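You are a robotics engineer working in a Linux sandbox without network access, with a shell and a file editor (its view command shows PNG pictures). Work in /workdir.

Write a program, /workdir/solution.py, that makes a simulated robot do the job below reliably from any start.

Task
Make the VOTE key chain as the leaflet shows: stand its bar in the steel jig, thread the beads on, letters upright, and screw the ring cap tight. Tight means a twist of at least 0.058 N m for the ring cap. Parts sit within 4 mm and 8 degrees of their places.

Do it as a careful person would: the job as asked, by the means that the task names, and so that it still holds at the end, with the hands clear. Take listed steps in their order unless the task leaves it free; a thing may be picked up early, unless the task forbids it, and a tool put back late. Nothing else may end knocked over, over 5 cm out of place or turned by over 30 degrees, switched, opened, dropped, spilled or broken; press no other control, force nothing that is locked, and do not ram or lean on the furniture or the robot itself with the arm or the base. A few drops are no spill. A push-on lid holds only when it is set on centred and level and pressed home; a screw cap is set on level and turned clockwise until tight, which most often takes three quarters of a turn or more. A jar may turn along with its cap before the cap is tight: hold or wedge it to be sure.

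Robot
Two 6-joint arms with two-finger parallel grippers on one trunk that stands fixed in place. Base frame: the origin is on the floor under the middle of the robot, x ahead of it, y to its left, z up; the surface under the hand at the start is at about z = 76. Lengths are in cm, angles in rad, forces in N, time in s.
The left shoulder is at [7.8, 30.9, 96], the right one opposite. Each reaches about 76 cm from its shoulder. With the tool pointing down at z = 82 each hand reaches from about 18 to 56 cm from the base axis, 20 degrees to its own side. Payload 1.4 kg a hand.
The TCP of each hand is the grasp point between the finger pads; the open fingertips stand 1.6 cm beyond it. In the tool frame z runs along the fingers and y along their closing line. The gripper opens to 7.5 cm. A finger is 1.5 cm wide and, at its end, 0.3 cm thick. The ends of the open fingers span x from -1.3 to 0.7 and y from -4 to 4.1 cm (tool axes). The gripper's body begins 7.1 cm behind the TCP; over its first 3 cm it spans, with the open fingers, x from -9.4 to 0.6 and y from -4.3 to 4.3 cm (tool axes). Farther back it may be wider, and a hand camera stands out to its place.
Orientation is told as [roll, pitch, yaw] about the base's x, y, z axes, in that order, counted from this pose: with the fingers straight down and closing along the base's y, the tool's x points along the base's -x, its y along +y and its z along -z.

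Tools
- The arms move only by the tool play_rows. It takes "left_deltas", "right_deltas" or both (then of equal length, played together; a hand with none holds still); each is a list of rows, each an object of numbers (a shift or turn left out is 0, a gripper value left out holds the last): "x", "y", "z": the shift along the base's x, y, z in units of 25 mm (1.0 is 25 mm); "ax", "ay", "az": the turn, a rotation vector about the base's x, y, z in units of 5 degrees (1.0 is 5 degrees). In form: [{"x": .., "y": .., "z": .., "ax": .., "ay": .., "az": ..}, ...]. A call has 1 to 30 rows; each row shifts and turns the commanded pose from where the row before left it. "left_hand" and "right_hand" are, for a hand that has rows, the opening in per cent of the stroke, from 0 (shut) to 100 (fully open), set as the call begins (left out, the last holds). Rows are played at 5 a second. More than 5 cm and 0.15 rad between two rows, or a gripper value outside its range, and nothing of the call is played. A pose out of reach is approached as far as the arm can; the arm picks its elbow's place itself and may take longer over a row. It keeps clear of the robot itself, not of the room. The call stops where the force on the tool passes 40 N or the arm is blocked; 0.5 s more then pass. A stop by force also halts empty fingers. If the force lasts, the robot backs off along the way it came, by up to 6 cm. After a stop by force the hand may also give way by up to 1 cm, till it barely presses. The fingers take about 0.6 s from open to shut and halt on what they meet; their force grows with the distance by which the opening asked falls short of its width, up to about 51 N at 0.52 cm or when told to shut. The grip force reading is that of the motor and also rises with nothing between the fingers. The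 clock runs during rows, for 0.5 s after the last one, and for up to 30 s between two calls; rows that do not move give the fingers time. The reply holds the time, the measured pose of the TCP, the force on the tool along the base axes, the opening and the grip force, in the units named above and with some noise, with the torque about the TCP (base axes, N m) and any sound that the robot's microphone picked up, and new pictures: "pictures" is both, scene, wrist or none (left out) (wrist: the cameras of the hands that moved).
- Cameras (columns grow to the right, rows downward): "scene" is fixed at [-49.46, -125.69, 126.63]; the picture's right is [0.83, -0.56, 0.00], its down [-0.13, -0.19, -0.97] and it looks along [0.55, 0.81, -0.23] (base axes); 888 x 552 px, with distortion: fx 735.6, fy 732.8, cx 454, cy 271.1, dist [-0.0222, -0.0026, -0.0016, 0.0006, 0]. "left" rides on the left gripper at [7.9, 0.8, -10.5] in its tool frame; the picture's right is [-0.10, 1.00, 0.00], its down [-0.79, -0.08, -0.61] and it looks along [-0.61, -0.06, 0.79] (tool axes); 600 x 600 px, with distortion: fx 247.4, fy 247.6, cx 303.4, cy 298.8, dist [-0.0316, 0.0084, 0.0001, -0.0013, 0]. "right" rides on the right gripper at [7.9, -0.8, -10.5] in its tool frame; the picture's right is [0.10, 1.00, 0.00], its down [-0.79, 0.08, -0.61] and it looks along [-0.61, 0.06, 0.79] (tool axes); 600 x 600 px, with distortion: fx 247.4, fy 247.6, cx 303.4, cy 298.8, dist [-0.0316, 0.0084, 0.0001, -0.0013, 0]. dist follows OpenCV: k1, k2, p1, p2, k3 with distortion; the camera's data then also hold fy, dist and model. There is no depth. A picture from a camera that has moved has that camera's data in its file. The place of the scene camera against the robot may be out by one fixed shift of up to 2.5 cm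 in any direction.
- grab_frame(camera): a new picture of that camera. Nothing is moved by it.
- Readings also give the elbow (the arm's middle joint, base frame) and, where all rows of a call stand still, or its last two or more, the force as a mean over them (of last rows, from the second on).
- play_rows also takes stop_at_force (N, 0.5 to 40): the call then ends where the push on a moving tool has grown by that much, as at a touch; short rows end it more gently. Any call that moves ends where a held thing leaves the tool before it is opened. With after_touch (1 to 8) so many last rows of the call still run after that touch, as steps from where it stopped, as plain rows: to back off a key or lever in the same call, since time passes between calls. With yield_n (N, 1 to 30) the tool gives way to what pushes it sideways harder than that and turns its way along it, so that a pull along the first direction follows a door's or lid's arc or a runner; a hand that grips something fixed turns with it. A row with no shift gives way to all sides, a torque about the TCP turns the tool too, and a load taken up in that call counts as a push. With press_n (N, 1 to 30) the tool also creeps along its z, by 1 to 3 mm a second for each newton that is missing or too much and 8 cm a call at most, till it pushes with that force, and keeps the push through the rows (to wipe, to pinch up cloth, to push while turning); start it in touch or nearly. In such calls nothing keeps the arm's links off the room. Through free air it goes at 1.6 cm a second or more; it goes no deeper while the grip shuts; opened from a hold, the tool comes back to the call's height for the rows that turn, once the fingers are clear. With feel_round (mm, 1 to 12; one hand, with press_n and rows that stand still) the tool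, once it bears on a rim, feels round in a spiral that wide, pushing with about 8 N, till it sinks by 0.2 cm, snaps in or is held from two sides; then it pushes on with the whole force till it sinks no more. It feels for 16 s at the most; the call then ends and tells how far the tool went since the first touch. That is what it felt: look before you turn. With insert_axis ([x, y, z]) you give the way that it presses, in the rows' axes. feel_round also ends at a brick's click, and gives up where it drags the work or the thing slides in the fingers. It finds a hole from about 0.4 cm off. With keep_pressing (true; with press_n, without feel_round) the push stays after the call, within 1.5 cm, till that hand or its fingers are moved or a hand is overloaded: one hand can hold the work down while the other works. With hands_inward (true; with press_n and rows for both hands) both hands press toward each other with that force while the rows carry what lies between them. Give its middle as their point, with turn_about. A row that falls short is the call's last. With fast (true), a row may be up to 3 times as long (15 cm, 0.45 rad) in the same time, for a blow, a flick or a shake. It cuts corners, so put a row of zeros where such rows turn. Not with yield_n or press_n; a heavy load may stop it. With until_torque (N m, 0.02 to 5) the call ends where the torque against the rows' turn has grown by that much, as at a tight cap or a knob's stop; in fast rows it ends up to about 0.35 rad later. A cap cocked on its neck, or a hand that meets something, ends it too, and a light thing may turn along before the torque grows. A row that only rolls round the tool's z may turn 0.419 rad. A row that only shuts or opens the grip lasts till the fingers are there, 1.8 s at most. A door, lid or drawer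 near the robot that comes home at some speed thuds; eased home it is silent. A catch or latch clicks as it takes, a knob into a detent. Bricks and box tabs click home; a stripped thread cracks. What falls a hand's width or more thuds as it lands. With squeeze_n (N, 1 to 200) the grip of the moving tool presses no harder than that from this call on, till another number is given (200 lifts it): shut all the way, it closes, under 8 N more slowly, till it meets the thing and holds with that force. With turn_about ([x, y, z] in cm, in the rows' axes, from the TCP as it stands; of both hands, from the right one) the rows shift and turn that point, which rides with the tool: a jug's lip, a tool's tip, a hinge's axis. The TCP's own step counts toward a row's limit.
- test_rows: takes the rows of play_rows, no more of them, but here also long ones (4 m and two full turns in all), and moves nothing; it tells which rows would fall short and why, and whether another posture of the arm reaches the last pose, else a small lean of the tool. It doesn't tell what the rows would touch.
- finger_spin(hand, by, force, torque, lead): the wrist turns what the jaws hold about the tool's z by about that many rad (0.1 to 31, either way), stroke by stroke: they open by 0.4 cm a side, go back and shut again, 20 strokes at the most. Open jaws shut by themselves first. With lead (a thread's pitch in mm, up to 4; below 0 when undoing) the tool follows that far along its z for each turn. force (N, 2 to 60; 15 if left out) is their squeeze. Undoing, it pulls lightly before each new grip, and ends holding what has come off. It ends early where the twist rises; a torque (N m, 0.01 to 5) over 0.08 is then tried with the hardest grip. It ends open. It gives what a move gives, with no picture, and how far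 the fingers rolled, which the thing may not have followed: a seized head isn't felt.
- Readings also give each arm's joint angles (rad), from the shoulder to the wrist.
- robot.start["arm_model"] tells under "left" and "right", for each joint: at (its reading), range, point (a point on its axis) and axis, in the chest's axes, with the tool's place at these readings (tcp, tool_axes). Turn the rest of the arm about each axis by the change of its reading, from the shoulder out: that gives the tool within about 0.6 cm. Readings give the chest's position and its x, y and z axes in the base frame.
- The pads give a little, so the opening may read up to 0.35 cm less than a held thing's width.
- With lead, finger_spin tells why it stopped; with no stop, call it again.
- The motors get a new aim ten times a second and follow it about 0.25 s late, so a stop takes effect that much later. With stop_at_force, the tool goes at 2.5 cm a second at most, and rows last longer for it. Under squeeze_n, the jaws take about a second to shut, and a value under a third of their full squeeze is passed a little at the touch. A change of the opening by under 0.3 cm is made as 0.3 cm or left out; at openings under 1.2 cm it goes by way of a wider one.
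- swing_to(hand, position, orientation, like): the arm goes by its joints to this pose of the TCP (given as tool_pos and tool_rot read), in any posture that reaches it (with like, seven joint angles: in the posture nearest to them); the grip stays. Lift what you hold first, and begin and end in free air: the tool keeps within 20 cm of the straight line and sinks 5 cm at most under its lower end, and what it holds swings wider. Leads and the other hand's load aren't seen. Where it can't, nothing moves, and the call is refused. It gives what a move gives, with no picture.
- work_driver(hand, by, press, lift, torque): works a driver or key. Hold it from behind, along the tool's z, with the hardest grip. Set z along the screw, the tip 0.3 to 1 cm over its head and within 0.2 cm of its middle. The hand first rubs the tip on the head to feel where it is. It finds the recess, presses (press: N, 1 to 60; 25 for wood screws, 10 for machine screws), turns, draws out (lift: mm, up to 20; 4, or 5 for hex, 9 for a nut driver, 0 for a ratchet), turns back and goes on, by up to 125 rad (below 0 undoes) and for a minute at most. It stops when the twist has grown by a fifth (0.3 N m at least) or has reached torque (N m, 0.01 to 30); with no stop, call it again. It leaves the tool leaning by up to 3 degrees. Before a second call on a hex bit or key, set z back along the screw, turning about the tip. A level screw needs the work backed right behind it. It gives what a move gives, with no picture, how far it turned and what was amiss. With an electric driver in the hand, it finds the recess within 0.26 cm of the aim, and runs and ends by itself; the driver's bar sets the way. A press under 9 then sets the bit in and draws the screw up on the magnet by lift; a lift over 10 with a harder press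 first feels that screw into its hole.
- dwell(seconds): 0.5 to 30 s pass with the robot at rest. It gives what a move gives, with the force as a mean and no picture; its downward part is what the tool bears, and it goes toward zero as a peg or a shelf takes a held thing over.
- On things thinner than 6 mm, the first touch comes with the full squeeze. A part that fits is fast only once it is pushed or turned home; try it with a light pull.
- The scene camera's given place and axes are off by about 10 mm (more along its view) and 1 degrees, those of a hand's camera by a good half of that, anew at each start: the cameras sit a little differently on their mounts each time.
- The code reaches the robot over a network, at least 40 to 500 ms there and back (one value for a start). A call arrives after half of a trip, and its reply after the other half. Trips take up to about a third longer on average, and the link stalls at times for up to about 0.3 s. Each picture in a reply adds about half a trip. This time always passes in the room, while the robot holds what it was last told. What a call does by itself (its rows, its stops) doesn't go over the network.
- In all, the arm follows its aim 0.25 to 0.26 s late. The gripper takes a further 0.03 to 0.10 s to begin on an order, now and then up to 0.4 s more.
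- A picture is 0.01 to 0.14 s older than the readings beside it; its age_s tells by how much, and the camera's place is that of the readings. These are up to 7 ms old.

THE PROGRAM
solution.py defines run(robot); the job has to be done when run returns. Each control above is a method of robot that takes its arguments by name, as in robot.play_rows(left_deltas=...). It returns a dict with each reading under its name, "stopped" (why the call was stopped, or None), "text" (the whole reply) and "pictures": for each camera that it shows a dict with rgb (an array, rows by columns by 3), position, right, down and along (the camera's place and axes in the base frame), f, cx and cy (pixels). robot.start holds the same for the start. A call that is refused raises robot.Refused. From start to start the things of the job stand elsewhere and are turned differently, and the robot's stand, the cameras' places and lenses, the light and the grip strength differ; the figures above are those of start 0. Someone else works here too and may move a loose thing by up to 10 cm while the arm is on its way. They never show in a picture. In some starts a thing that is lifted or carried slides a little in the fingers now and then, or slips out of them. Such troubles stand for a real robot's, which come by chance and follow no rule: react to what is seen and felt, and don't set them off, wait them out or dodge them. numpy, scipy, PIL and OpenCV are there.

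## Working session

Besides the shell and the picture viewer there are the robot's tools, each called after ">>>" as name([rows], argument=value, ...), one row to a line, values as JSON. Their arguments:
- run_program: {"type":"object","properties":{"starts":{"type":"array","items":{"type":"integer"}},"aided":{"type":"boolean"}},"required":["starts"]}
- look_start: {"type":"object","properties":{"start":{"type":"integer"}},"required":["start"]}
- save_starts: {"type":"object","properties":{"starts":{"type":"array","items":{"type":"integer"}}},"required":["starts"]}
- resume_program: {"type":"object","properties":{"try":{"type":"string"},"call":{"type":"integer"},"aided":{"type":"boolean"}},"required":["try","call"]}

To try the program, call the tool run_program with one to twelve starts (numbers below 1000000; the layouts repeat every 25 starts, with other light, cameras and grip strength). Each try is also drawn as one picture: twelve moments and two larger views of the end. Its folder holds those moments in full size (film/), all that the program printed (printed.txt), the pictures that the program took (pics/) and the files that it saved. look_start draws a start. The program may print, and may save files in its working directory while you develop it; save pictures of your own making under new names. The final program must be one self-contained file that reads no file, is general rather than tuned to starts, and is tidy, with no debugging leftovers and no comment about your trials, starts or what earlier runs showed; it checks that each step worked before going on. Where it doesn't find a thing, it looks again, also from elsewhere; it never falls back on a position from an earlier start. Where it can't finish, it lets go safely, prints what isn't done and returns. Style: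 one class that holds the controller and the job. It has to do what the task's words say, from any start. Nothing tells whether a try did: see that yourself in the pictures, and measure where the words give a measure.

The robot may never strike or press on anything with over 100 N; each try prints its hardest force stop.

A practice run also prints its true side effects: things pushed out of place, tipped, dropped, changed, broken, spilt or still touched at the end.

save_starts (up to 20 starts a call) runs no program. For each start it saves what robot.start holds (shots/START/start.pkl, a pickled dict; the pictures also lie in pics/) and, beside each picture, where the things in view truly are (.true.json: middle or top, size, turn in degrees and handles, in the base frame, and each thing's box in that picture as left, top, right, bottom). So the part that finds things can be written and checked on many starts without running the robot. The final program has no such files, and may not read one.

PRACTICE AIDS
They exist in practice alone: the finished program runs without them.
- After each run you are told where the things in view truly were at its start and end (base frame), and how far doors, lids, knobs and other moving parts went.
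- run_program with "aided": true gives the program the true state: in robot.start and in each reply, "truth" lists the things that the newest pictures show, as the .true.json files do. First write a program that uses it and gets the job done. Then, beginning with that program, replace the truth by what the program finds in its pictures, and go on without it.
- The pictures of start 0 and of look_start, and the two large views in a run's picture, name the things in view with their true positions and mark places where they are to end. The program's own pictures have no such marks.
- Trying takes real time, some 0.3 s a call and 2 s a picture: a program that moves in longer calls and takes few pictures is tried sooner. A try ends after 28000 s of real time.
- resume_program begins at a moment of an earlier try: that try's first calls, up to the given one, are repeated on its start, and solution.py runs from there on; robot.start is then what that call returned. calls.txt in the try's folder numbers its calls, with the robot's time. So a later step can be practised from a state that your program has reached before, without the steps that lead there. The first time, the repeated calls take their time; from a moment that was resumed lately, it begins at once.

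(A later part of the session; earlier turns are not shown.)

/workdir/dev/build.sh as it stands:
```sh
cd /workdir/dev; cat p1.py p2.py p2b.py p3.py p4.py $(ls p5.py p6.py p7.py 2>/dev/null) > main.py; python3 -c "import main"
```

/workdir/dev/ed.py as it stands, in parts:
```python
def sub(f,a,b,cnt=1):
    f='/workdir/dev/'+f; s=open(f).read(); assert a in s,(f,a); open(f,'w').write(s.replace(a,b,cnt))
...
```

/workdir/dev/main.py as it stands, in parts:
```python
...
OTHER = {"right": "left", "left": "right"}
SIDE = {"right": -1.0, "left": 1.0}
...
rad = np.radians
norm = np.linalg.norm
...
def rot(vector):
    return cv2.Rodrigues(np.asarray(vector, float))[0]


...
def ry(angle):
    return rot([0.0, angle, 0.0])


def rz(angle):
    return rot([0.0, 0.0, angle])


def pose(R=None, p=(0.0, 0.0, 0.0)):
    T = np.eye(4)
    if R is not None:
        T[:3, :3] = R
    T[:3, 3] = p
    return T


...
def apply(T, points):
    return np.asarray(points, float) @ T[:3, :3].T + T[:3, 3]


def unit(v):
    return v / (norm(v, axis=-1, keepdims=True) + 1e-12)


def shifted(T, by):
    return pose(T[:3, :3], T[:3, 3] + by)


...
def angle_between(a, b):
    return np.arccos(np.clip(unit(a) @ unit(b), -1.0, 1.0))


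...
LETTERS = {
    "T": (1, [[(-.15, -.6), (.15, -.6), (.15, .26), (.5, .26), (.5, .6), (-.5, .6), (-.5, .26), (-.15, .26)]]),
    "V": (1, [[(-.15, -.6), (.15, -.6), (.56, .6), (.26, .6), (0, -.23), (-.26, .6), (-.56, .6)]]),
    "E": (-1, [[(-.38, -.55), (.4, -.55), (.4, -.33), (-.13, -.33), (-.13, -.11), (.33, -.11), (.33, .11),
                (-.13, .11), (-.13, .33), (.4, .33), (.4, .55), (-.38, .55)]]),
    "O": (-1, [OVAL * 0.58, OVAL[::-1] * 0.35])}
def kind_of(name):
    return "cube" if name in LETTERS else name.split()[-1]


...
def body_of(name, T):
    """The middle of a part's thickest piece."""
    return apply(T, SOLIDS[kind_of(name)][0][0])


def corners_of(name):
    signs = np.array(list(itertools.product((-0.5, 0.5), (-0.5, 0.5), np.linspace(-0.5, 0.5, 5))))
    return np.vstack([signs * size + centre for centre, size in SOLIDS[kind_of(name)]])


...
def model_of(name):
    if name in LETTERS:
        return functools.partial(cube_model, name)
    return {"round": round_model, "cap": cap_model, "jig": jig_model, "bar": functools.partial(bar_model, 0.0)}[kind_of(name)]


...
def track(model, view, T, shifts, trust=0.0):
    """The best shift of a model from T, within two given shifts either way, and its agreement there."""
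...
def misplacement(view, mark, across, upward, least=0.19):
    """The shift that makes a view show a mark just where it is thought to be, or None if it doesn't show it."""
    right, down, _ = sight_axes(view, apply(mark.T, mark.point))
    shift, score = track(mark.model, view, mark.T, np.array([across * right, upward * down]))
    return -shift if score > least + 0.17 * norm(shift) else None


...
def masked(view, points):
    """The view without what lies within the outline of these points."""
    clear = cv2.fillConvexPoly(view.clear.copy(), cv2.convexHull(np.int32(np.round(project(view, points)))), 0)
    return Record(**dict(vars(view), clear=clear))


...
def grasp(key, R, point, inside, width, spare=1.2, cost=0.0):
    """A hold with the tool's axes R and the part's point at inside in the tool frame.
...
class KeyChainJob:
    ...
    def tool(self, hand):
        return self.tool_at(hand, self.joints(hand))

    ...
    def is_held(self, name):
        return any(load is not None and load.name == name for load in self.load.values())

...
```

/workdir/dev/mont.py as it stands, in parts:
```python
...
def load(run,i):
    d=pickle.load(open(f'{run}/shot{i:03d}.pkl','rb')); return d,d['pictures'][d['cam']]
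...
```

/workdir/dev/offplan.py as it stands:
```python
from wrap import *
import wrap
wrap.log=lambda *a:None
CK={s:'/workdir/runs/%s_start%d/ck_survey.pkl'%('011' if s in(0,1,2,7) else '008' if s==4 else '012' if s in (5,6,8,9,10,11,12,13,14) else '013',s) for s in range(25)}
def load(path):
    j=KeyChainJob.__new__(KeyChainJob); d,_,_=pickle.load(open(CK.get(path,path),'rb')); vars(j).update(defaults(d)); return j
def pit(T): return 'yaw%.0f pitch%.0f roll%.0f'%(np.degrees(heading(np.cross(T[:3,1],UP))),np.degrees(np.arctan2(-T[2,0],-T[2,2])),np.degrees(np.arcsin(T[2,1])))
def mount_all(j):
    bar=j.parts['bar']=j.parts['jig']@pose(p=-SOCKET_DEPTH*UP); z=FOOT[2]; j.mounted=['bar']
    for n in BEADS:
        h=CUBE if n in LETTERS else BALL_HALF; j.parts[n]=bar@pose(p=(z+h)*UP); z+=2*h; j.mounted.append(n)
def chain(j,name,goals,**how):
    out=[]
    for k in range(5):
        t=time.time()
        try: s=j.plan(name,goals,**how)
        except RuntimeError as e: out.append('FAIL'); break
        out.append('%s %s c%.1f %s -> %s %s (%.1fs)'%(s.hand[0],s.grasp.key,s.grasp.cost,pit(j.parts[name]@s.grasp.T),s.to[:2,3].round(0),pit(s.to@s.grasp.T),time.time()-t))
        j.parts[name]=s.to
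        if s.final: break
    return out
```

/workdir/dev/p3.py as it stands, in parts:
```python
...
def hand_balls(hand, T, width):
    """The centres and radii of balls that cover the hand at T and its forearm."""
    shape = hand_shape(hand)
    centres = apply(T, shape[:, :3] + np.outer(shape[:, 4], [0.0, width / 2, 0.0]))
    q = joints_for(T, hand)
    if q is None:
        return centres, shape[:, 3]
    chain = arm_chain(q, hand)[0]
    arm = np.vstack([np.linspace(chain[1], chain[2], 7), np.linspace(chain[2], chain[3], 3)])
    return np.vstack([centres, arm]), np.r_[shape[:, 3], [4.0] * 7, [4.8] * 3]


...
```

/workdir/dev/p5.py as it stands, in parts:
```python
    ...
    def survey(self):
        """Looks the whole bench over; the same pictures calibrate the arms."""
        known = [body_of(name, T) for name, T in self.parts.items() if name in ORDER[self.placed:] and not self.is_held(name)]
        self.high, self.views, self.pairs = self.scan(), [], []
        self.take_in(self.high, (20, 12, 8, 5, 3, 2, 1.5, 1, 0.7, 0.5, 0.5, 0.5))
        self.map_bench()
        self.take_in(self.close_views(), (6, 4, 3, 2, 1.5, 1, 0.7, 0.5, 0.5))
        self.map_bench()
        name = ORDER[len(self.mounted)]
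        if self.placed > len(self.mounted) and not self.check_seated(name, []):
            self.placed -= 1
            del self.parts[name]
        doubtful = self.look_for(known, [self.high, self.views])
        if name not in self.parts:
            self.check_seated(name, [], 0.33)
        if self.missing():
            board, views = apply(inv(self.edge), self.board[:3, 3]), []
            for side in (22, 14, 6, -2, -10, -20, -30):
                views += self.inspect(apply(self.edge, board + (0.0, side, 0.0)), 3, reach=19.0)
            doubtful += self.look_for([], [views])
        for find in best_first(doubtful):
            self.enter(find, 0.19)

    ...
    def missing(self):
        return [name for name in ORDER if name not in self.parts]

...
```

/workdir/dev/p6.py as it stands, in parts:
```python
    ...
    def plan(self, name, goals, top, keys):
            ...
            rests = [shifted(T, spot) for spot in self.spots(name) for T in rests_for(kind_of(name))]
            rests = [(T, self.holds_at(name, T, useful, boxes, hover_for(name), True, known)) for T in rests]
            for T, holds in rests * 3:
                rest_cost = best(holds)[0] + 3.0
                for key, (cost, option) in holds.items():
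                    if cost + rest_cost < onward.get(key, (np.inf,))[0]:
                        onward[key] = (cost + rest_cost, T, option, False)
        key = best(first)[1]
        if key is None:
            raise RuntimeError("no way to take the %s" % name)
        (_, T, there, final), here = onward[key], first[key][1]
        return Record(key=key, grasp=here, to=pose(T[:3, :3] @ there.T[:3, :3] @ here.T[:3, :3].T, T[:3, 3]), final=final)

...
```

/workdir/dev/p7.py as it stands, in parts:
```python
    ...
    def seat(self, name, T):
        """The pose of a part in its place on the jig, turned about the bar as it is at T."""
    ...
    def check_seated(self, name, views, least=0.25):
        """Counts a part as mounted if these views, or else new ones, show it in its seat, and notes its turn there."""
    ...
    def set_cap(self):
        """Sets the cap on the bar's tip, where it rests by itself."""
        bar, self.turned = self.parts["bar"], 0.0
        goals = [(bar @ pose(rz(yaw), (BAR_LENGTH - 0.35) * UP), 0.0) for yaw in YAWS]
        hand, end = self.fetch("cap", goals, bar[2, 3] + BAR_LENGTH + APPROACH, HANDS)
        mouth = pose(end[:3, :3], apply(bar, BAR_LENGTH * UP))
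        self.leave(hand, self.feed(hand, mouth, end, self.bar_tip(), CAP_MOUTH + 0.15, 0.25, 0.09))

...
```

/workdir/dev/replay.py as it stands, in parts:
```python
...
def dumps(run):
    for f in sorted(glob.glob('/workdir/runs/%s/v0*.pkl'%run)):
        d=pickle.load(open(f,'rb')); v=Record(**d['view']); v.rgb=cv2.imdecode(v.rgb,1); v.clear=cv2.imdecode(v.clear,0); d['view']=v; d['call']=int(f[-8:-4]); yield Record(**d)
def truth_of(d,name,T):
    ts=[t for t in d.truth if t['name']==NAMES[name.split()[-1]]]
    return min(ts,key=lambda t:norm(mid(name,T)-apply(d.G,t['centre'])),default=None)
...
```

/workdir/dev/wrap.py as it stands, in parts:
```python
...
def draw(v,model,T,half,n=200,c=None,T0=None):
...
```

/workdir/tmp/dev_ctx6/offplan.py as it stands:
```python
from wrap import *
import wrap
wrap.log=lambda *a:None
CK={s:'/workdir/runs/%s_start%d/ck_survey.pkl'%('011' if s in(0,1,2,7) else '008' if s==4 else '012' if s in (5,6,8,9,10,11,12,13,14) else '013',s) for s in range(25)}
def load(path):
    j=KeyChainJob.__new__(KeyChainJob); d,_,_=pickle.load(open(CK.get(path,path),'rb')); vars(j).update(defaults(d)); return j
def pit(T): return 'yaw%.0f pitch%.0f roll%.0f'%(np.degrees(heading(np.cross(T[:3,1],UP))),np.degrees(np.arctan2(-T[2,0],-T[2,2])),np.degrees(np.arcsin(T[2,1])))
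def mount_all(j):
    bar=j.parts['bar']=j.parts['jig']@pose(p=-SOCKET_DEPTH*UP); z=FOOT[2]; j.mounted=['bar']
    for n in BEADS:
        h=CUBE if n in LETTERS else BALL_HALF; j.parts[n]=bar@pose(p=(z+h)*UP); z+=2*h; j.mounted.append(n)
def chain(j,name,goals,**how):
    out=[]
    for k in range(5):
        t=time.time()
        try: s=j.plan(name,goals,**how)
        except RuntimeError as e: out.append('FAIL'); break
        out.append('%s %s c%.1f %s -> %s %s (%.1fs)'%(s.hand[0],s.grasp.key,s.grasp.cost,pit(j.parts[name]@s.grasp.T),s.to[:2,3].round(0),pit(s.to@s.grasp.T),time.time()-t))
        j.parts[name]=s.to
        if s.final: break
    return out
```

```bash
cd /workdir
cat dev/ed.py; cat dev/replay.py | head -60; cat dev/fake.py | head -90; cat dev/fakeall.sh; cat dev/sol_dev.py dev/sol_drop.py
```

```text
def sub(f,a,b,cnt=1):
    f='/workdir/dev/'+f; s=open(f).read(); assert a in s,(f,a); open(f,'w').write(s.replace(a,b,cnt))
def cut(f,a,b,new):
    f='/workdir/dev/'+f; s=open(f).read(); i=s.index(a); k=s.index(b,i) if b else len(s); open(f,'w').write(s[:i]+new+s[k:])
# rebuilds a run's first survey from its pictures (cached in tmp/map_RUN.pkl) and loads its dumped views
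from offplan import *
import json,wrap as W
def pic(run,name):
    f='/workdir/runs/%s/pics/%s'%(run,name); d=json.load(open(f+'.json')); d['rgb']=cv2.imread(f+'.png')[:,:,::-1].copy(); return d
def rebuild(run):
    c='/workdir/tmp/map_%s.pkl'%run
    if os.path.exists(c):
        j=KeyChainJob.__new__(KeyChainJob); vars(j).update(pickle.load(open(c,'rb'))); return j
    ck=glob.glob('/workdir/runs/%s/ck_survey0_*.pkl'%run)[0]; j=load(ck); n=int(ck.split('_')[-1][:-4]); old=j.board; G=j.G
    views=[]
    for f in sorted(glob.glob('/workdir/runs/%s/pics/*.json'%run)):
        name=os.path.basename(f)[:-5]; k,h=name.split('_')[:2]
        if 0<int(k)<=n+1 and h in HANDS:
            p=pic(run,name); q=joints_for(camera_pose(p)@inv(j.mount[h]),h)
            views.append(Record(hand=h,rgb=p['rgb'],lens=j.lens[h],q=q,mount=j.mount[h],T=j.tool_at(h,q)@j.eye(h),clear=hand_mask(j.lens[h],j.eye(h),7.5,j.size)))
    j.high,j.views,j.pairs=views[:14],[],[]
    j.take_in(views,(4,3,2,1.5,1,0.7,0.5,0.5))
    D=old@inv(j.board); j.level=D@j.level; j.shift_views(D); j.board=old
    pickle.dump(vars(j),open(c,'wb')); return j
def dumps(run):
    for f in sorted(glob.glob('/workdir/runs/%s/v0*.pkl'%run)):
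        d=pickle.load(open(f,'rb')); v=Record(**d['view']); v.rgb=cv2.imdecode(v.rgb,1); v.clear=cv2.imdecode(v.clear,0); d['view']=v; d['call']=int(f[-8:-4]); yield Record(**d)
def truth_of(d,name,T):
    ts=[t for t in d.truth if t['name']==NAMES[name.split()[-1]]]
    return min(ts,key=lambda t:norm(mid(name,T)-apply(d.G,t['centre'])),default=None)
def views_between(run,j,a,b,widths=(7.5,)):
    views=[]; calls=[int(l.split()[0]) for l in open('/workdir/runs/%s/calls.txt'%run) if 'grab_frame' in l]
    fs=[f for f in sorted(glob.glob('/workdir/runs/%s/pics/*.json'%run),key=lambda f:int(os.path.basename(f).split('_')[0])) if not os.path.basename(f).startswith('000')]
    for k,f in zip(calls[-len(fs):],fs):
        name=os.path.basename(f)[:-5]; h=name.split('_')[1]
        if a<k<=b and h in HANDS:
            p=pic(run,name); q=joints_for(camera_pose(p)@inv(j.mount[h]),h); j.bias[h]=np.zeros(3)
            m=np.minimum.reduce([hand_mask(j.lens[h],j.eye(h),w,j.size) for w in widths])
            views.append(Record(hand=h,rgb=p['rgb'],lens=j.lens[h],q=q,mount=j.mount[h],T=j.tool_at(h,q)@j.eye(h),clear=m))
    return views
def last_ck(run,call):
    return max((f for f in glob.glob('/workdir/runs/%s/ck_*.pkl'%run) if int(f.split('_')[-1][:-4])<=call),key=lambda f:int(f.split('_')[-1][:-4]))
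def sheet(views,model,T,half,c=None,out='/workdir/tmp/a.jpg',n=220):
    ims=[draw(v,model,T,half,n,c) for v in views]
    while len(ims)%6 and len(ims)>6: ims.append(ims[0]*0)
    cv2.imwrite(out,np.vstack([np.hstack(ims[i:i+6]) for i in range(0,len(ims),6)])[:,:,::-1])
# kinematic dry run of the whole job (no pictures): fake.py LAYOUT.. [-v] [-m SEED moves the jig]
from offplan import *
import wrap as W, copy
V='-v' in sys.argv
class Fake:
    class Refused(Exception): pass
    def __init__(s,j): s.j=j; s.T={h:reading_pose(j.reply,h) for h in HANDS}; s.w={h:j.width(h) for h in HANDS}; s.calls=s.rows=0; s.minslack=9; s.turn=0; s.gap=9
    def play_rows(s,**k):
        s.calls+=1; stopped=None; j=s.j
        n=max(len(k.get(h+'_deltas',[])) for h in HANDS); s.rows+=n
        for h in HANDS:
            for r in k.get(h+'_deltas',[]):
                st=np.array([r[a] for a in('ax','ay','az','x','y','z')])*np.repeat([rad(5),2.5],3)
                assert norm(st[:3])<=0.15 and norm(st[3:])<=5,('row',st)
                if 'until_torque' in k:
                    if s.turn>=rad(1400): stopped='torque'; break
                    s.turn-=st[2]
                s.T[h]=nudged(s.T[h],st); q=joints_for(s.T[h],h)
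                sl=-1 if q is None else min((q-JOINT_LOW).min(),(JOINT_HIGH-q).min()); s.minslack=min(s.minslack,sl); s.gap=min(s.gap,body_gap(q,h) if q is not None else 9)
            if h+'_hand' in k:
                s.w[h]=k[h+'_hand']*STROKE/100
                if s.w[h]==0: s.w[h]=s.next_width-0.05
        r={'stopped':stopped,'text':''}
        for h in HANDS:
            r[h+'_tool_pos']=s.T[h][:3,3]; r[h+'_tool_rot']=Rotation.from_matrix(s.T[h][:3,:3]@DOWN).as_euler('xyz'); r[h+'_width']=s.w[h]
        return r
J=KeyChainJob; OUT=[]
J.snap=lambda s,h:Record(T=s.tool(h)@s.eye(h),hand=h)
J.confirm=lambda s,n,h,w=0:True
J.sight_load=lambda s,h,m,w:None
def see_load(s,h,strict=True): s.parts[s.load[h].name]=s.held_pose(h)
J.see_load=see_load
def find_again(s,n):
    if len(s.inspect(s.parts[n][:3,3],3))<3: OUT.append('fewviews')
J.find_again=find_again
M.turn_seen=lambda m,v,T:(OUT.append('fewviews') if len(v)<3 else None) or 0.0
J.pushes_aside=lambda *a:False
def check_seated(s,n,v): s.mounted=ORDER[:ORDER.index(n)+1]; return True
J.check_seated=check_seated
_th=J.take_hold
def th(s,n,h,o,*a):
    s.robot.next_width=o.width
    if o.key[0][:4]!='ring' or n not in s.mounted: OUT.append('%s:%s%s%s'%(n.replace(' round','R'),h[0],'' if not V else ' %s %s'%(o.key,pit(s.parts[n]@o.T)),'' if not o.cost else '(c%.1f)'%o.cost))
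    else: OUT.append('|' if o.key[0]=='ring flat' else '/')
    return _th(s,n,h,o,*a)
J.take_hold=th
_po=J.post_observer
def po(s,h,t,w):
    r=_po(s,h,t,w); l=s.load[h]
    d=(w[2]@l.T)[2,3]-s.seat(l.name,w[2]@l.T)[2,3]
    OUT.append('[p%.0f%s%s%s]'%(np.degrees(np.arctan2(-w[2][2,0],-w[2][2,2])),' drop%.1f'%d if d>0.3 else '','' if r else ' NOOBS',' '+pit(w[2]) if V else '')); return r
J.post_observer=po
_wd=J.withdraw
def wd(s,h,length=4.0):
    a=s.tool(h); _wd(s,h,length); b=s.tool(h)
    g=min(s.room(h,shifted(a,(b-a)[:3,3]*f),s.width(h),s.obstacles()) for f in np.linspace(0,1,17))
    if g<-0.02: OUT.append('WD%.2f'%g)
J.withdraw=wd
def dry(j):
    del OUT[:]; j.robot=f=Fake(j); j.command=dict(f.T); j.survey=lambda:None; t=time.time()
    try: j.work(); j.stand_clear(); res='ok'
    except RuntimeError as e:
        res='FAIL %s'%e
        if V: res+=" @"+">".join(f.name for f in traceback.extract_tb(e.__traceback__) if f.name not in("g","dry"))
    return '%s %s calls%d rows%d slack%.2f body%.1f %.0fs'%(res,' '.join(OUT).replace('| ','|').replace('/ ','/'),f.calls,f.rows,f.minslack,f.gap,time.time()-t)
if __name__=='__main__':
    for a in sys.argv[1:]:
        if a[0]=='-': continue
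        j=load(int(a))
        if a=='21': j.parts['O']=pose(p=[55.7,3.0,77.65])
        print(a,dry(j),flush=True)
cd /workdir/dev; (../py fake.py $(seq 0 2 24) "$@" > ../tmp/f0.txt 2>&1 & ../py fake.py $(seq 1 2 23) "$@" > ../tmp/f1.txt 2>&1; wait); sort -n ../tmp/f0.txt ../tmp/f1.txt
import sys; sys.path.insert(0,'/workdir/dev')
from wrap import *
@guarded
def run(robot):
    j=fresh(robot)
    for _ in range(4):
        if j.tried(j.work): break
        j.tried(j.recover)
    j.tried(j.stand_clear); print('mounted',len(j.mounted),'tight',j.tight)
import sys; sys.path.insert(0,'/workdir/dev')
from wrap import *
@guarded
def run(robot):
    j=fresh(robot)
    S.drops={28:['bar','T'],31:['first round','cap'],35:['E','last round'],37:['bar','cap'],41:['O','first round'],46:['V','cap']}[int(os.getcwd().split('start')[-1])]
    for _ in range(6):
        if j.tried(j.work): break
        j.tried(j.recover)
    j.tried(j.stand_clear); print('mounted',len(j.mounted),'tight',j.tight)
```

```bash
cd /workdir; grep -a '!!' runs/035_start28/log.txt | cut -c1-170; echo; grep -a '!!' runs/035_start37/log.txt | cut -c1-170; grep -a -E ' (pick|feed|= plan|take_hold) ' runs/035_start28/log.txt | cut -c1-200 | head -30
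```

```text
  74  165.6 c 67.1        !! DROP bar [48.39, 6.25, 84.72]
  75  169.6 c 67.1    !! RuntimeError('a move was cut short: the held thing left the tool') @ stand_bar>fetch>pick>slide>move
 208  406.8 c119.1    !! RuntimeError('the bar is not to be seen in its place') @ stand_bar>leave
 298  615.6 c180.3    !! ValueError('attempt to get argmin of an empty sequence') @ stand_bar>fetch>plan>spots>argmin>_wrapfunc
 381  793.1 c239.6    !! ValueError('attempt to get argmin of an empty sequence') @ stand_bar>fetch>plan>spots>argmin>_wrapfunc
 520 1080.2 c316.1    !! ValueError('attempt to get argmin of an empty sequence') @ stand_bar>fetch>plan>spots>argmin>_wrapfunc
 672 1400.6 c408.1    !! ValueError('attempt to get argmin of an empty sequence') @ stand_bar>fetch>plan>spots>argmin>_wrapfunc

  73  187.1 c 82.6        !! DROP bar [48.71, -14.02, 84.44]
  74  191.6 c 82.6    !! RuntimeError('a move was cut short: the held thing left the tool') @ stand_bar>fetch>pick>slide>move
 195  444.9 c130.8    !! RuntimeError("the bar won't go into place") @ stand_bar>feed
 266  585.9 c176.3    !! ValueError('attempt to get argmin of an empty sequence') @ set_aside>spots>argmin>_wrapfunc
 266  585.9 c177.3    !! ValueError('attempt to get argmin of an empty sequence') @ stand_bar>fetch>plan>spots>argmin>_wrapfunc
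 338  759.9 c223.9    !! ValueError('attempt to get argmin of an empty sequence') @ stand_bar>fetch>plan>spots>argmin>_wrapfunc
 410  931.9 c263.8    !! ValueError('attempt to get argmin of an empty sequence') @ set_aside>spots>argmin>_wrapfunc
 410  931.9 c264.6    !! ValueError('attempt to get argmin of an empty sequence') @ stand_bar>fetch>plan>spots>argmin>_wrapfunc
 481 1095.2 c308.4    !! ValueError('attempt to get argmin of an empty sequence') @ stand_bar>fetch>plan>spots>argmin>_wrapfunc
 481 1095.2 c308.5    !! ValueError('attempt to get argmin of an empty sequence') @ stand_clear>set_aside>spots>argmin>_wrapfunc
  64  121.3 c 66.4       = plan {key=(right,(shaft,29,3)) grasp={key=(shaft,29,3) opening=2.00 cost=0.00} to=[[44.78 -5.4  76.8 ] z[-0. -0.  1.]] final=True}
  64  121.3 c 66.4      pick bar right {key=(shaft,29,3) opening=2.00 cost=0.00}
  64  121.3 c 66.4        take_hold bar right {key=(shaft,29,3) opening=2.00 cost=0.00} 8.00 35.00
 147  291.3 c109.9       = plan {key=(right,(shaft,29,3)) grasp={key=(shaft,29,3) opening=2.00 cost=0.00} to=[[44.61 -5.45 76.8 ] z[-0. -0.  1.]] final=True}
 147  291.3 c109.9    feed right [[44.61 -5.45 78.2 ] z[-0. -0.  1.]] [[44.61 -5.45 76.8 ] z[-0. -0.  1.]] {} 1.40 0.90 0.07
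```

```bash
cd /workdir; sed -n '/^  6[4-9] /,/^ 212 /p' runs/035_start28/log.txt | grep -a -v -E '> ?snap|> play' | cut -c1-230 | head -90
```

```text
  64  121.3 c 29.1     = close_views list21
  64  121.3 c 29.1    take_in list21 list9
  64  121.3 c 38.9      BOARD s=0.31 [ 0.05 -0.15  0.01  0.02 -0.02 -0.01] [0.12 0.09 0.14 0.26 0.31 0.1  0.28 0.18 0.47 0.47 0.3  0.27 0.49 0.49 0.46 0.42]
  64  121.3 c 38.9    map_bench
  64  121.3 c 40.3      identify list35 ([47.84  6.3  78.3 ]) 0.30 (bar)
  64  121.3 c 40.3        recognise (bar) list6 [47.84  6.3  78.3 ]
  64  121.3 c 44.5         = recognise {kind=bar place=[47.84  6.3  78.3 ] score=0.52}
  64  121.3 c 44.5       = identify ()
  64  121.3 c 44.5    look_for () (list14,list35)
  64  121.3 c 44.5      identify list35 () 0.42
  64  121.3 c 44.5       = identify ()
  64  121.3 c 46.6      identify list35 list21 0.42
  64  121.3 c 46.6        recognise (round,O,cap,E) list6 [44.25 20.29 77.6 ]
  64  121.3 c 47.6         = recognise {kind=round place=[44.25 20.29 77.6 ] score=0.55}
  64  121.3 c 47.6        recognise (round,O,cap,E) list6 [52.65 21.29 76.8 ]
  64  121.3 c 48.5         = recognise {kind=round place=[52.65 21.29 76.8 ] score=0.51}
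  64  121.3 c 48.5        recognise (E) list6 [38.65 25.29 76.8 ]
  64  121.3 c 51.0         = recognise {kind=E place=[38.65 25.29 76.8 ] score=0.52}
  64  121.3 c 51.1        recognise (O,cap) list6 [38.65 16.29 76.8 ]
  64  121.3 c 57.1         = recognise {kind=cap place=[38.65 16.29 76.8 ] score=0.46}
  64  121.3 c 57.1        recognise (V) list6 [42.65  8.69 77.6 ]
  64  121.3 c 60.0         = recognise {kind=V place=[42.65  8.69 77.6 ] score=0.58}
  64  121.3 c 60.0        recognise (T) list6 [42.85 26.09 76.8 ]
  64  121.3 c 62.8         = recognise {kind=T place=[42.85 26.09 76.8 ] score=0.58}
  64  121.3 c 62.8        recognise (O) list6 [48.25 26.09 77.6 ]
  64  121.3 c 65.1         = recognise {kind=O place=[48.25 26.09 77.6 ] score=0.53}
  64  121.3 c 65.1       = identify ()
  64  121.3 c 65.1     = look_for ()
  64  121.3 c 65.1  ERR mm jig [0 0 0] bar [0 0 0] first round [0 0 1] last round [0 0 0] E [0 1 1] cap [-1  1  0] V [0 0 1] T [0 0 1] O [0 0 1]
  64  121.3 c 65.1  CHECKPOINT survey0_64 call 64
  64  121.3 c 65.1  stand_bar
  64  121.3 c 65.1    fetch bar list4 80.20
  64  121.3 c 65.2      plan bar list4 80.20 set
  64  121.3 c 66.4       = plan {key=(right,(shaft,29,3)) grasp={key=(shaft,29,3) opening=2.00 cost=0.00} to=[[44.78 -5.4  76.8 ] z[-0. -0.  1.]] final=True}
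  64  121.3 c 66.4      pick bar right {key=(shaft,29,3) opening=2.00 cost=0.00}
  64  121.3 c 66.4        take_hold bar right {key=(shaft,29,3) opening=2.00 cost=0.00} 8.00 35.00
  65  154.0 c 66.5          close_in bar right [[47.62  6.1  84.18] z[ 0.43  0.43 -0.79]]
  65  154.0 c 66.5            confirm bar right 0.70
  66  154.0 c 66.6              fit ov1 bar_model(1.2,) r s=0.47 turn 0.0 shift [ 0.31 -0.56 -0.15] rda [-0.59 -0.29 -0.06]
  66  154.0 c 66.6               truth bar[48.6  6.2 83.2] y-90.0 t0 err[-0.4 -0.2 -0.2] dyaw-0 tilt0 | 
  67  156.9 c 66.7            confirm bar right
  68  156.9 c 66.8              fit ov2 bar_model(1.2,) r s=0.53 turn 0.0 shift [-1.32  1.01 -0.17] rda [ 1.66 -0.1  -0.09]
  68  156.9 c 66.8               truth bar[48.6  6.2 83.2] y-90.0 t0 err[-0.4 -0.2 -0.2] dyaw-0 tilt0 | 
  69  159.3 c 66.8            confirm bar right 0.25
  70  159.3 c 66.9              fit ov3 bar_model(1.2,) r s=0.63 turn 0.0 shift [ 1.56 -1.11  0.27] rda [-1.92  0.19  0.14]
  70  159.3 c 66.9               truth bar[48.6  6.2 83.2] y-90.0 t0 err[-0.4 -0.2 -0.2] dyaw-0 tilt0 | 
  71  161.2 c 66.9            confirm bar right 0.25
  72  161.2 c 67.1              fit ov4 bar_model(1.2,) r s=0.63 turn 0.0 shift [-0.36  0.21 -0.1 ] rda [ 0.42 -0.09 -0.05]
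  72  161.2 c 67.1               truth bar[48.6  6.2 83.2] y-90.0 t0 err[-0.4 -0.2 -0.2] dyaw-0 tilt0 | 
  72  161.2 c 67.1           = close_in True
  74  165.6 c 67.1        !! DROP bar [48.39, 6.25, 84.72]
  75  169.6 c 67.1    !! RuntimeError('a move was cut short: the held thing left the tool') @ stand_bar>fetch>pick>slide>move
  75  169.6 c 67.1  recover
  75  169.6 c 67.1    withdraw right
  76  172.0 c 67.1  survey
  76  172.0 c 67.1    scan
 104  213.3 c 69.4     = scan list14
 104  213.3 c 69.4    take_in list14 list12
 104  213.3 c 75.1      BOARD s=0.44 [-0.   -0.01 -0.    0.    0.   -0.01] [0.45 0.26 0.41 0.5  0.48 0.48 0.49 0.44 0.47 0.45 0.37]
 104  213.3 c 75.1    map_bench
 104  213.3 c 76.4      identify list14 ([47.85  6.05 78.3 ]) 0.30 (bar)
 104  213.3 c 76.4       = identify ()
 104  213.3 c 76.4    close_views
 124  252.6 c 79.3      park left
 147  291.3 c 83.4     = close_views list21
 147  291.3 c 83.4    take_in list21 list9
 147  291.3 c 92.9      BOARD s=0.34 [ 0.    0.06 -0.04  0.    0.01  0.01] [0.14 0.32 0.29 0.31 0.13 0.28 0.28 0.5  0.21 0.48 0.49 0.32 0.44 0.47 0.26 0.49]
 147  291.3 c 92.9    map_bench
 147  291.3 c 94.1      identify list35 ([47.84  6.14 78.3 ]) 0.30 (bar)
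 147  291.3 c 94.1       = identify ()
 147  291.3 c 94.1    look_for list7 (list14,list35)
 147  291.3 c 94.1      identify list35 list7 0.42
 147  291.3 c 94.1        recognise (round,O,cap,E) list6 [44.17 20.23 77.56]
 147  291.3 c 94.8         = recognise {kind=round place=[44.17 20.23 77.56] score=0.59}
 147  291.3 c 94.8        recognise (round,O,cap,E) list6 [52.58 21.39 76.84]
 147  291.3 c 95.5         = recognise {kind=round place=[52.58 21.39 76.84] score=0.52}
 147  291.3 c 95.5        recognise (E) list6 [38.76 25.42 76.91]
 147  291.3 c 97.4         = recognise {kind=E place=[38.76 25.42 76.91] score=0.54}
 147  291.3 c 97.4        recognise (O,cap) list6 [38.95 14.23 76.79]
 147  291.3 c102.5         = recognise {kind=cap place=[38.95 14.23 76.79] score=0.46}
 147  291.3 c102.5        recognise (V) list6 [42.7   8.91 77.73]
 147  291.3 c104.5         = recognise {kind=V place=[42.7   8.91 77.73] score=0.63}
 147  291.3 c104.5        recognise (T) list6 [42.51 25.89 77.7 ]
 147  291.3 c106.4         = recognise {kind=T place=[42.51 25.89 77.7 ] score=0.57}
 147  291.3 c106.4        recognise (O) list6 [47.71 25.89 77.68]
 147  291.3 c108.8         = recognise {kind=O place=[47.71 25.89 77.68] score=0.51}
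 147  291.3 c108.8       = identify ()
 147  291.3 c108.8     = look_for ()
 147  291.3 c108.8  ERR mm bar [  0  -3 -79] jig [0 0 0] first round [0 0 0] last round [0 0 1] E [0 0 1] cap [0 0 0] V [0 0 1] T [0 0 1] O [0 0 1]
 147  291.3 c108.8  CHECKPOINT survey0_147 call 147
```

```bash
cd /workdir; cat > tmp/e17.py <<'E'
from ed import *
# wrist motor
sub('p3.py','''    arm = np.vstack([np.linspace(chain[1], chain[2], 7), np.linspace(chain[2], chain[3], 3)])
    return np.vstack([centres, arm]), np.r_[shape[:, 3], [4.0] * 7, [4.8] * 3]''',
'''    wrist_motor = chain[3] + np.outer((3.5, 7.0), rz(q[0]) @ ry(q[1:4].sum() - np.pi)[:, 0])
    arm = np.vstack([np.linspace(chain[1], chain[2], 7), np.linspace(chain[2], chain[3], 3), wrist_motor])
    return np.vstack([centres, arm]), np.r_[shape[:, 3], [4.0] * 7, [4.8] * 3, [3.1] * 2]''')
# a part that slipped into the next seat
sub('p5.py','''        if name not in self.parts:
            self.check_seated(name, [], 0.33)
''','''        # A part that slipped out of the fingers over the jig may have fallen into its seat.
        if not self.is_held(name) and kind_of(name) in [kind_of(lost) for lost in self.missing() if lost == name or lost not in LETTERS]:
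            twin = self.parts.get(name)
            if self.check_seated(name, [], 0.33) and twin is not None:
                self.parts["last round"] = twin
''')
sub('p6.py','''        if key is None:
            raise''','''        if key is None:
            self.misses.append(body_of(name, self.parts[name]))
            raise''')
sub('p7.py','CAP_MOUTH + 0.15, 0.25, 0.09','CAP_MOUTH + 0.15, 0.32, 0.09')
E
PYTHONPATH=/workdir/dev python3 tmp/e17.py; bash dev/build.sh; (time bash dev/fakeall.sh) > tmp/fakeall14.txt 2>&1 &
sleep 1; sed -n '/^ 148 /,/^ 209 /p' runs/035_start28/log.txt | grep -a -v -E '> ?snap' | cut -c1-200 | head -50
```

```text
 148  323.7 c110.3      > play r 23  p [44.92 -5.15 87.67] tr [2 0 0] F [ 0.9 -1.3  1.2] M [-0.02  0.05  0.02] w 0.29 31.1  
 148  323.7 c110.3      post_observer right [44.61 -5.45 79.2 ] ([[44.35 -5.42 85.43] z[ 0.6  -0.08 -0.79]],[[44.35 -5.42 87.43] z[ 0.6  -0.08 -0.79]],[[44.35 -5.42 84.03] z[ 0.6  -0.08 -0.79]])
 149  328.1 c110.8        > play l 16  p [46.4   3.84 87.76] tr [ 0 -2  4] F [-3.9  0.8  1.1] M [0.05 0.02 0.03] w 7.49 0.0  
 150  329.8 c110.8      > play r 5  p [44.99 -5.15 86.33] tr [1 0 1] F [-0.5 -0.5  1.1] M [0.03 0.05 0.04] w 0.29 30.7  
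 150  329.8 c110.8      sight_load right {} True
 150  329.8 c110.8        see_load right
 151  329.8 c111.0          fit ov5 bar_model(0.0,) r s=0.38 turn 0.0 shift [-0.08  0.08 -0.32] rda [ 0.1  -0.32  0.01]
 151  329.8 c111.0         = see_load {hand=right}
 151  329.8 c111.0           truth bar[45.3 -5.6 85.2] y-143.0 t0 err[-0.3  0.3  0.1] dyaw1 tilt0 | 
 152  329.8 c111.1        fit ov6 jig_model l s=0.49 turn 0.0 shift [ 1.   -0.42  0.56] rda [ 1.11  0.5  -0.  ]
 152  329.8 c111.1        fit ov7 jig_model r s=0.61 turn 0.0 shift [-0.23  0.37 -0.31] rda [ 0.38 -0.38  0.  ]
 152  329.8 c111.2        fit ov8 past_finger(functools. l s=0.42 turn 0.0 shift [-0.92  0.06 -0.72] rda [-0.96 -0.65  0.16]
 152  329.8 c111.2         truth bar[45.3 -5.6 85.2] y-143.0 t0 err[-1.   0.   0.6] dyaw1 tilt0 | 
 153  332.6 c111.2      > play r 6  p [45.15 -5.19 86.43] tr [1 1 0] F [-2.6 -1.6  0.4] M [ 0.05  0.02 -0.01] w 0.29 31.2  
 153  332.6 c111.2      sight_load right {} True
 153  332.6 c111.2        see_load right
 154  332.6 c111.3          fit ov9 bar_model(0.0,) r s=0.35 turn 0.0 shift [ 0.24 -0.06  0.93] rda [-0.1   0.96 -0.04]
 154  332.6 c111.3         = see_load {hand=right}
 154  332.6 c111.3           truth bar[45.4 -5.5 85.3] y-143.0 t0 err[-0.2 -1.4  1.6] dyaw1 tilt0 | 
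 155  332.6 c111.4        fit ov10 jig_model l s=0.52 turn 0.0 shift [ 0.45 -0.34  0.7 ] rda [ 0.57  0.69 -0.  ]
 155  332.6 c111.5        fit ov11 jig_model r s=0.58 turn 0.0 shift [ 0.04 -1.24  0.16] rda [-1.24  0.12 -0.  ]
 155  332.6 c111.6        fit ov12 past_finger(functools. l s=0.42 turn 0.0 shift [-1.27  0.05 -1.45] rda [-1.36 -1.35  0.25]
 155  332.6 c111.6         truth bar[45.4 -5.5 85.3] y-143.0 t0 err[-0.5 -0.1  1.5] dyaw1 tilt0 | 
 156  336.8 c111.6      > play r 13  p [46.45 -5.06 85.46] tr [-12   0 -13] F [-4.1 -1.1 13.6] M [-0.12  0.22  0.01] w 0.29 31.2  
 157  340.1 c111.6      > play r 13  p [45.34 -5.22 86.34] tr [ 0  1 -1] F [-0.2 -0.3  2. ] M [-0.06  0.    0.02] w 0.29 31.2  
 157  340.1 c111.6      sight_load right {} True
 157  340.1 c111.6        see_load right
 158  340.1 c111.7          fit ov13 bar_model(0.0,) r s=0.33 turn 0.0 shift [-0.22  0.36 -0.98] rda [ 0.42 -0.99  0.04]
 158  340.1 c111.7         = see_load {hand=right}
 158  340.1 c111.7           truth bar[45.5 -5.7 85.3] y-145.0 t12 err[ 0.2  1.9 -0.4] dyaw3 tilt1 | 
 159  340.1 c111.8        fit ov14 jig_model l s=0.51 turn 0.0 shift [ 0.44 -0.35  0.76] rda [ 0.57  0.75 -0.  ]
 159  340.1 c111.9        fit ov15 jig_model r s=0.56 turn 0.0 shift [-0.38  0.74 -0.52] rda [ 0.76 -0.62  0.  ]
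 159  340.1 c111.9        fit ov16 past_finger(functools. l s=0.13 turn 0.0 shift [-1.5   0.14 -0.02] rda [-1.49  0.1   0.19]
 159  340.1 c111.9         truth bar[45.5 -5.7 85.3] y-145.0 t12 err[0.6 1.1 0.1] dyaw3 tilt1 | 
 160  342.9 c111.9      > play r 6  p [45.16 -5.3  86.3 ] tr [0 3 0] F [ 1.3  0.  -0.3] M [-0.04 -0.02  0.  ] w 0.29 30.5  
 160  342.9 c112.0      sight_load right {} True
 160  342.9 c112.0        see_load right
 161  342.9 c112.1          fit ov17 bar_model(0.0,) r s=0.30 turn 0.0 shift [-0.   -0.05  0.  ] rda [-0.05 -0.   -0.  ]
 161  342.9 c112.1         = see_load {hand=right}
 161  342.9 c112.1           truth bar[45.3 -5.7 85.2] y-145.0 t12 err[0.8 0.2 0.8] dyaw3 tilt0 | 
 162  342.9 c112.2        fit ov18 jig_model l s=0.53 turn 0.0 shift [ 0.99 -0.44  0.63] rda [ 1.11  0.57 -0.  ]
 162  342.9 c112.3        fit ov19 jig_model r s=0.48 turn 0.0 shift [ 0.31 -0.48  0.41] rda [-0.5  0.5 -0. ]
 162  342.9 c112.3        fit ov20 past_finger(functools. l s=0.11 turn 0.0 shift [-1.35  0.11  0.05] rda [-1.33  0.15  0.19]
 162  342.9 c112.3         truth bar[45.3 -5.7 85.2] y-145.0 t12 err[0.5 0.7 0.3] dyaw3 tilt0 | 
 163  345.8 c112.3      > play r 6  p [45.17 -5.27 86.38] tr [0 3 0] F [0.4 0.8 1.9] M [-0.06  0.04 -0.02] w 0.29 30.1  
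 163  345.8 c112.3      sight_load right {} True
 163  345.8 c112.3        see_load right
 164  345.8 c112.5          fit ov21 bar_model(0.0,) r s=0.30 turn 0.0 shift [-0.2   0.01 -0.78] rda [ 0.05 -0.8   0.03]
 164  345.8 c112.5         = see_load {hand=right}
 164  345.8 c112.5           truth bar[45.3 -5.7 85.3] y-145.0 t12 err[ 0.4  1.1 -0.6] dyaw3 tilt1 | 
```

```bash
cd /workdir; cat > tmp/e18.py <<'E'
from ed import *
sub('p5.py','kind_of(name) in [kind_of(lost) for lost in self.missing() if lost == name or lost not in LETTERS]','any(lost.endswith(name.split()[-1]) for lost in self.missing())')
E
PYTHONPATH=/workdir/dev python3 tmp/e18.py
cat > dev/swing.py <<'E'
# side-view swing/slide fit of the held bar on dumped views
from replay import *
def swing(side,tool,load,width,held,away):
    model,found=model_of('bar'),[]
    def seen(turn):
        turned=pose(rot(turn*tool[:3,1]),apply(held,load.grasp.point))@pose(p=-apply(held,load.grasp.point))@held
        shift,score=track(model,side,turned,np.array([0.7*away,1.5*turned[:3,2]]),0.0)
        return score,turn,shift,turned
    best=max(map(seen,rad(np.arange(-36,37,3))),key=lambda f:f[0])
    fine=list(map(seen,best[1]+rad(np.arange(-2,2.1,1))))
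    return max(fine,key=lambda f:f[0]),seen(0.0)
for run in sys.argv[1:]:
    n=0
    for d in dumps(run):
        v=d.view; h=OTHER[v.hand]; l=d.load[h]
        if d.mounted: break
        if l is None or l.name!='bar' or l.seated: continue
        held=d.tools[h]@l.T; jig=d.parts['jig']
        if norm(held[:3,3]-jig[:3,3])>3: continue
        sh=misplacement(masked(v,apply(held,corners_of('bar'))),Record(model=jig_model,T=jig,point=np.zeros(3)),0.9,0.3)
        if sh is None: print(run,d.call,'no jig'); continue
        v.T=shifted(v.T,sh); v.clear=np.ones_like(v.clear); t0=time.time()
        away=unit(apply(held,l.grasp.point)-apply(d.tools[h],(7.9,0.8*SIDE[h],-10.5)))
        (s,turn,shift,T),(s0,_,sh0,_)=swing(v,d.tools[h],l,d.widths[h],held,away); T=shifted(T,shift)
        t=truth_of(d,'bar',T)
        print(run,d.call,'s %.2f/%.2f turn %.0f'%(s,s0,np.degrees(turn)),'tilt %.1f'%np.degrees(np.arccos(T[2,2])),'true',t and t['tilt'],'away %.1f slide %.1f'%tuple(10*np.linalg.lstsq(np.c_[away,T[:3,2]],shift,rcond=None)[0]),'err',t and np.round(10*(mid('bar',T)-apply(d.G,t['centre'])),1),'ang %.0f'%np.degrees(angle_between(d.tools[h][:3,1],(held[:3,3]-v.T[:3,3])*[1,1,0])),'%.1fs'%(time.time()-t0),flush=True)
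        n+=1
        if n>=(8 if run[:3]=='035' else 1): break
E
./py dev/swing.py 035_start28 035_start37 $(ls runs | grep -E '^03[234]')
```

```text
035_start28 152 s 0.42/0.32 turn 7 tilt 6.9 true 0 away 7.4 slide 1.5 err [ 6.3 -0.  -0.4] ang 174 2.0s
035_start28 155 s 0.43/0.32 turn 7 tilt 6.9 true 0 away 7.7 slide -0.6 err [ 6.4 -1.7 -1.1] ang 174 2.0s
035_start28 159 s 0.39/0.14 turn 13 tilt 12.6 true 12 away 1.8 slide 0.6 err [ 0.7  1.9 -0.1] ang 175 2.1s
035_start28 162 s 0.39/0.11 turn 13 tilt 12.7 true 12 away 0.1 slide -0.9 err [-0.6  0.4 -0.1] ang 174 1.9s
035_start28 165 s 0.38/0.12 turn 17 tilt 16.6 true 12 away 5.1 slide 1.2 err [ 3.9  0.9 -0.6] ang 174 1.9s
035_start28 168 s 0.40/0.11 turn 13 tilt 12.7 true 12 away 0.0 slide -0.3 err [-0.3 -0.3 -0.5] ang 175 1.8s
035_start28 173 s 0.45/0.07 turn 22 tilt 21.7 true 22 away 0.6 slide 1.2 err [ 0.2  3.  -0. ] ang 174 2.2s
035_start28 176 s 0.44/0.08 turn 22 tilt 21.7 true 22 away -0.4 slide 1.8 err [0.2 1.6 0.9] ang 174 2.3s
035_start37 152 s 0.48/0.45 turn -2 tilt 1.9 true 0 away 1.2 slide -9.1 err [ 0.7  0.1 -0.4] ang 127 1.4s
035_start37 155 s 0.45/0.43 turn -1 tilt 1.0 true 0 away 0.1 slide -7.5 err [ 1.  -0.1  2. ] ang 127 1.2s
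035_start37 158 s 0.44/0.42 turn -2 tilt 2.0 true 0 away -0.7 slide -8.1 err [1.2 0.1 1.6] ang 127 1.3s
035_start37 162 s 0.46/0.45 turn 2 tilt 1.4 true 2 away 0.7 slide -8.1 err [ 1.7 -2.1 -0.8] ang 127 1.7s
035_start37 165 s 0.49/0.49 turn 0 tilt 0.6 true 2 away -2.9 slide -7.2 err [0.  1.4 0.4] ang 126 1.8s
035_start37 169 s 0.41/0.22 turn 12 tilt 11.3 true 11 away 1.0 slide -4.3 err [ 0.9  1.2 -0.4] ang 127 1.4s
035_start37 172 s 0.42/0.18 turn 11 tilt 10.3 true 11 away 0.6 slide -3.2 err [-0.   1.3  0.8] ang 127 1.5s
035_start37 175 s 0.43/0.25 turn 12 tilt 11.3 true 11 away 1.3 slide -1.9 err [-0.2 -0.2  0.6] ang 127 1.5s
032_start11 81 s 0.37/0.37 turn 0 tilt 0.4 true 0 away 1.4 slide 0.3 err [-0.3  1.4 -0.5] ang 141 2.2s
032_start14 81 s 0.42/0.37 turn 7 tilt 6.9 true 0 away 6.6 slide -0.0 err [ 4.6 -1.5 -0.5] ang 171 2.0s
032_start4 161 s 0.34/0.32 turn -1 tilt 1.0 true 0 away 0.6 slide 0.3 err [-0.6 -0.1  1.2] ang 146 2.4s
032_start5 79 s 0.35/0.35 turn 0 tilt 0.3 true 1 away -0.4 slide -1.6 err [-0.5 -0.4 -0.9] ang 173 2.0s
032_start7 79 s 0.32/0.30 turn 1 tilt 0.9 true 1 away 0.7 slide 0.6 err [-0.1 -0.1  0.2] ang 150 1.9s
032_start9 79 s 0.35/0.35 turn 0 tilt 0.4 true 1 away 1.5 slide -0.3 err [0.5 2.2 0.9] ang 163 2.1s
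033_start13 79 s 0.35/0.34 turn 1 tilt 0.9 true 0 away 2.9 slide -2.8 err [ 0.3  2.8 -3.5] ang 151 2.7s
033_start15 81 s 0.37/0.36 turn -5 tilt 5.0 true 0 away -5.3 slide -2.8 err [-3.9 -1.6 -0.1] ang 164 2.4s
033_start17 79 s 0.33/0.31 turn 2 tilt 2.2 true 0 away 3.1 slide -0.6 err [ 2.   1.2 -0.7] ang 150 2.2s
033_start22 85 s 0.47/0.42 turn -30 tilt 29.8 true 1 away -7.8 slide 9.7 err [-10.6   0.7  12.8] ang 177 1.5s
033_start23 85 s 0.43/0.33 turn 6 tilt 5.9 true 0 away 7.8 slide 2.5 err [ 6.7  3.2 -0.1] ang 160 2.3s
033_start24 79 s 0.30/0.29 turn -3 tilt 2.9 true 0 away -2.6 slide -0.3 err [-1.8 -1.1  0.7] ang 154 2.3s
034_start25 80 s 0.32/0.32 turn 0 tilt 0.2 true 0 away -0.6 slide 0.3 err [-0.3  0.6 -0.2] ang 144 2.6s
034_start26 81 s 0.28/0.28 turn 0 tilt 0.1 true 0 away 1.9 slide -1.8 err [ 0.5  1.7 -1.5] ang 141 2.6s
034_start27 81 s 0.35/0.34 turn 6 tilt 5.9 true 0 away 7.8 slide 3.4 err [5.  2.2 0.2] ang 147 2.4s
034_start33 160 s 0.33/0.32 turn 1 tilt 1.1 true 1 away 1.5 slide 0.6 err [ 0.7  0.2 -0.3] ang 149 2.9s
034_start44 84 s 0.34/0.34 turn 0 tilt 0.3 true 0 away 0.3 slide -3.1 err [-0.2  0.9 -2.2] ang 145 2.0s
034_start45 84 s 0.34/0.34 turn 0 tilt 0.4 true 1 away -0.2 slide 0.3 err [-0.2 -0.9  0.8] ang 148 2.0s
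```

```bash
cd /workdir; cat > tmp/sv.py <<'E'
from replay import *
ims=[]
for run,call in (('035_start28',152),('035_start28',159),('035_start28',173),('035_start37',152),('035_start37',169),('032_start14',81),('033_start22',85),('034_start27',81)):
    for d in dumps(run):
        if d.call==call:
            v=d.view; h=OTHER[v.hand]; l=d.load[h]; held=d.tools[h]@l.T
            ims.append(draw(v,model_of('bar'),held,9,400,apply(held,(0,0,5.5)))); break
cv2.imwrite('/workdir/tmp/a.jpg',np.vstack([np.hstack(ims[:4]),np.hstack(ims[4:])])[:,:,::-1])
E
./py tmp/sv.py
```

```text
(no output)
```

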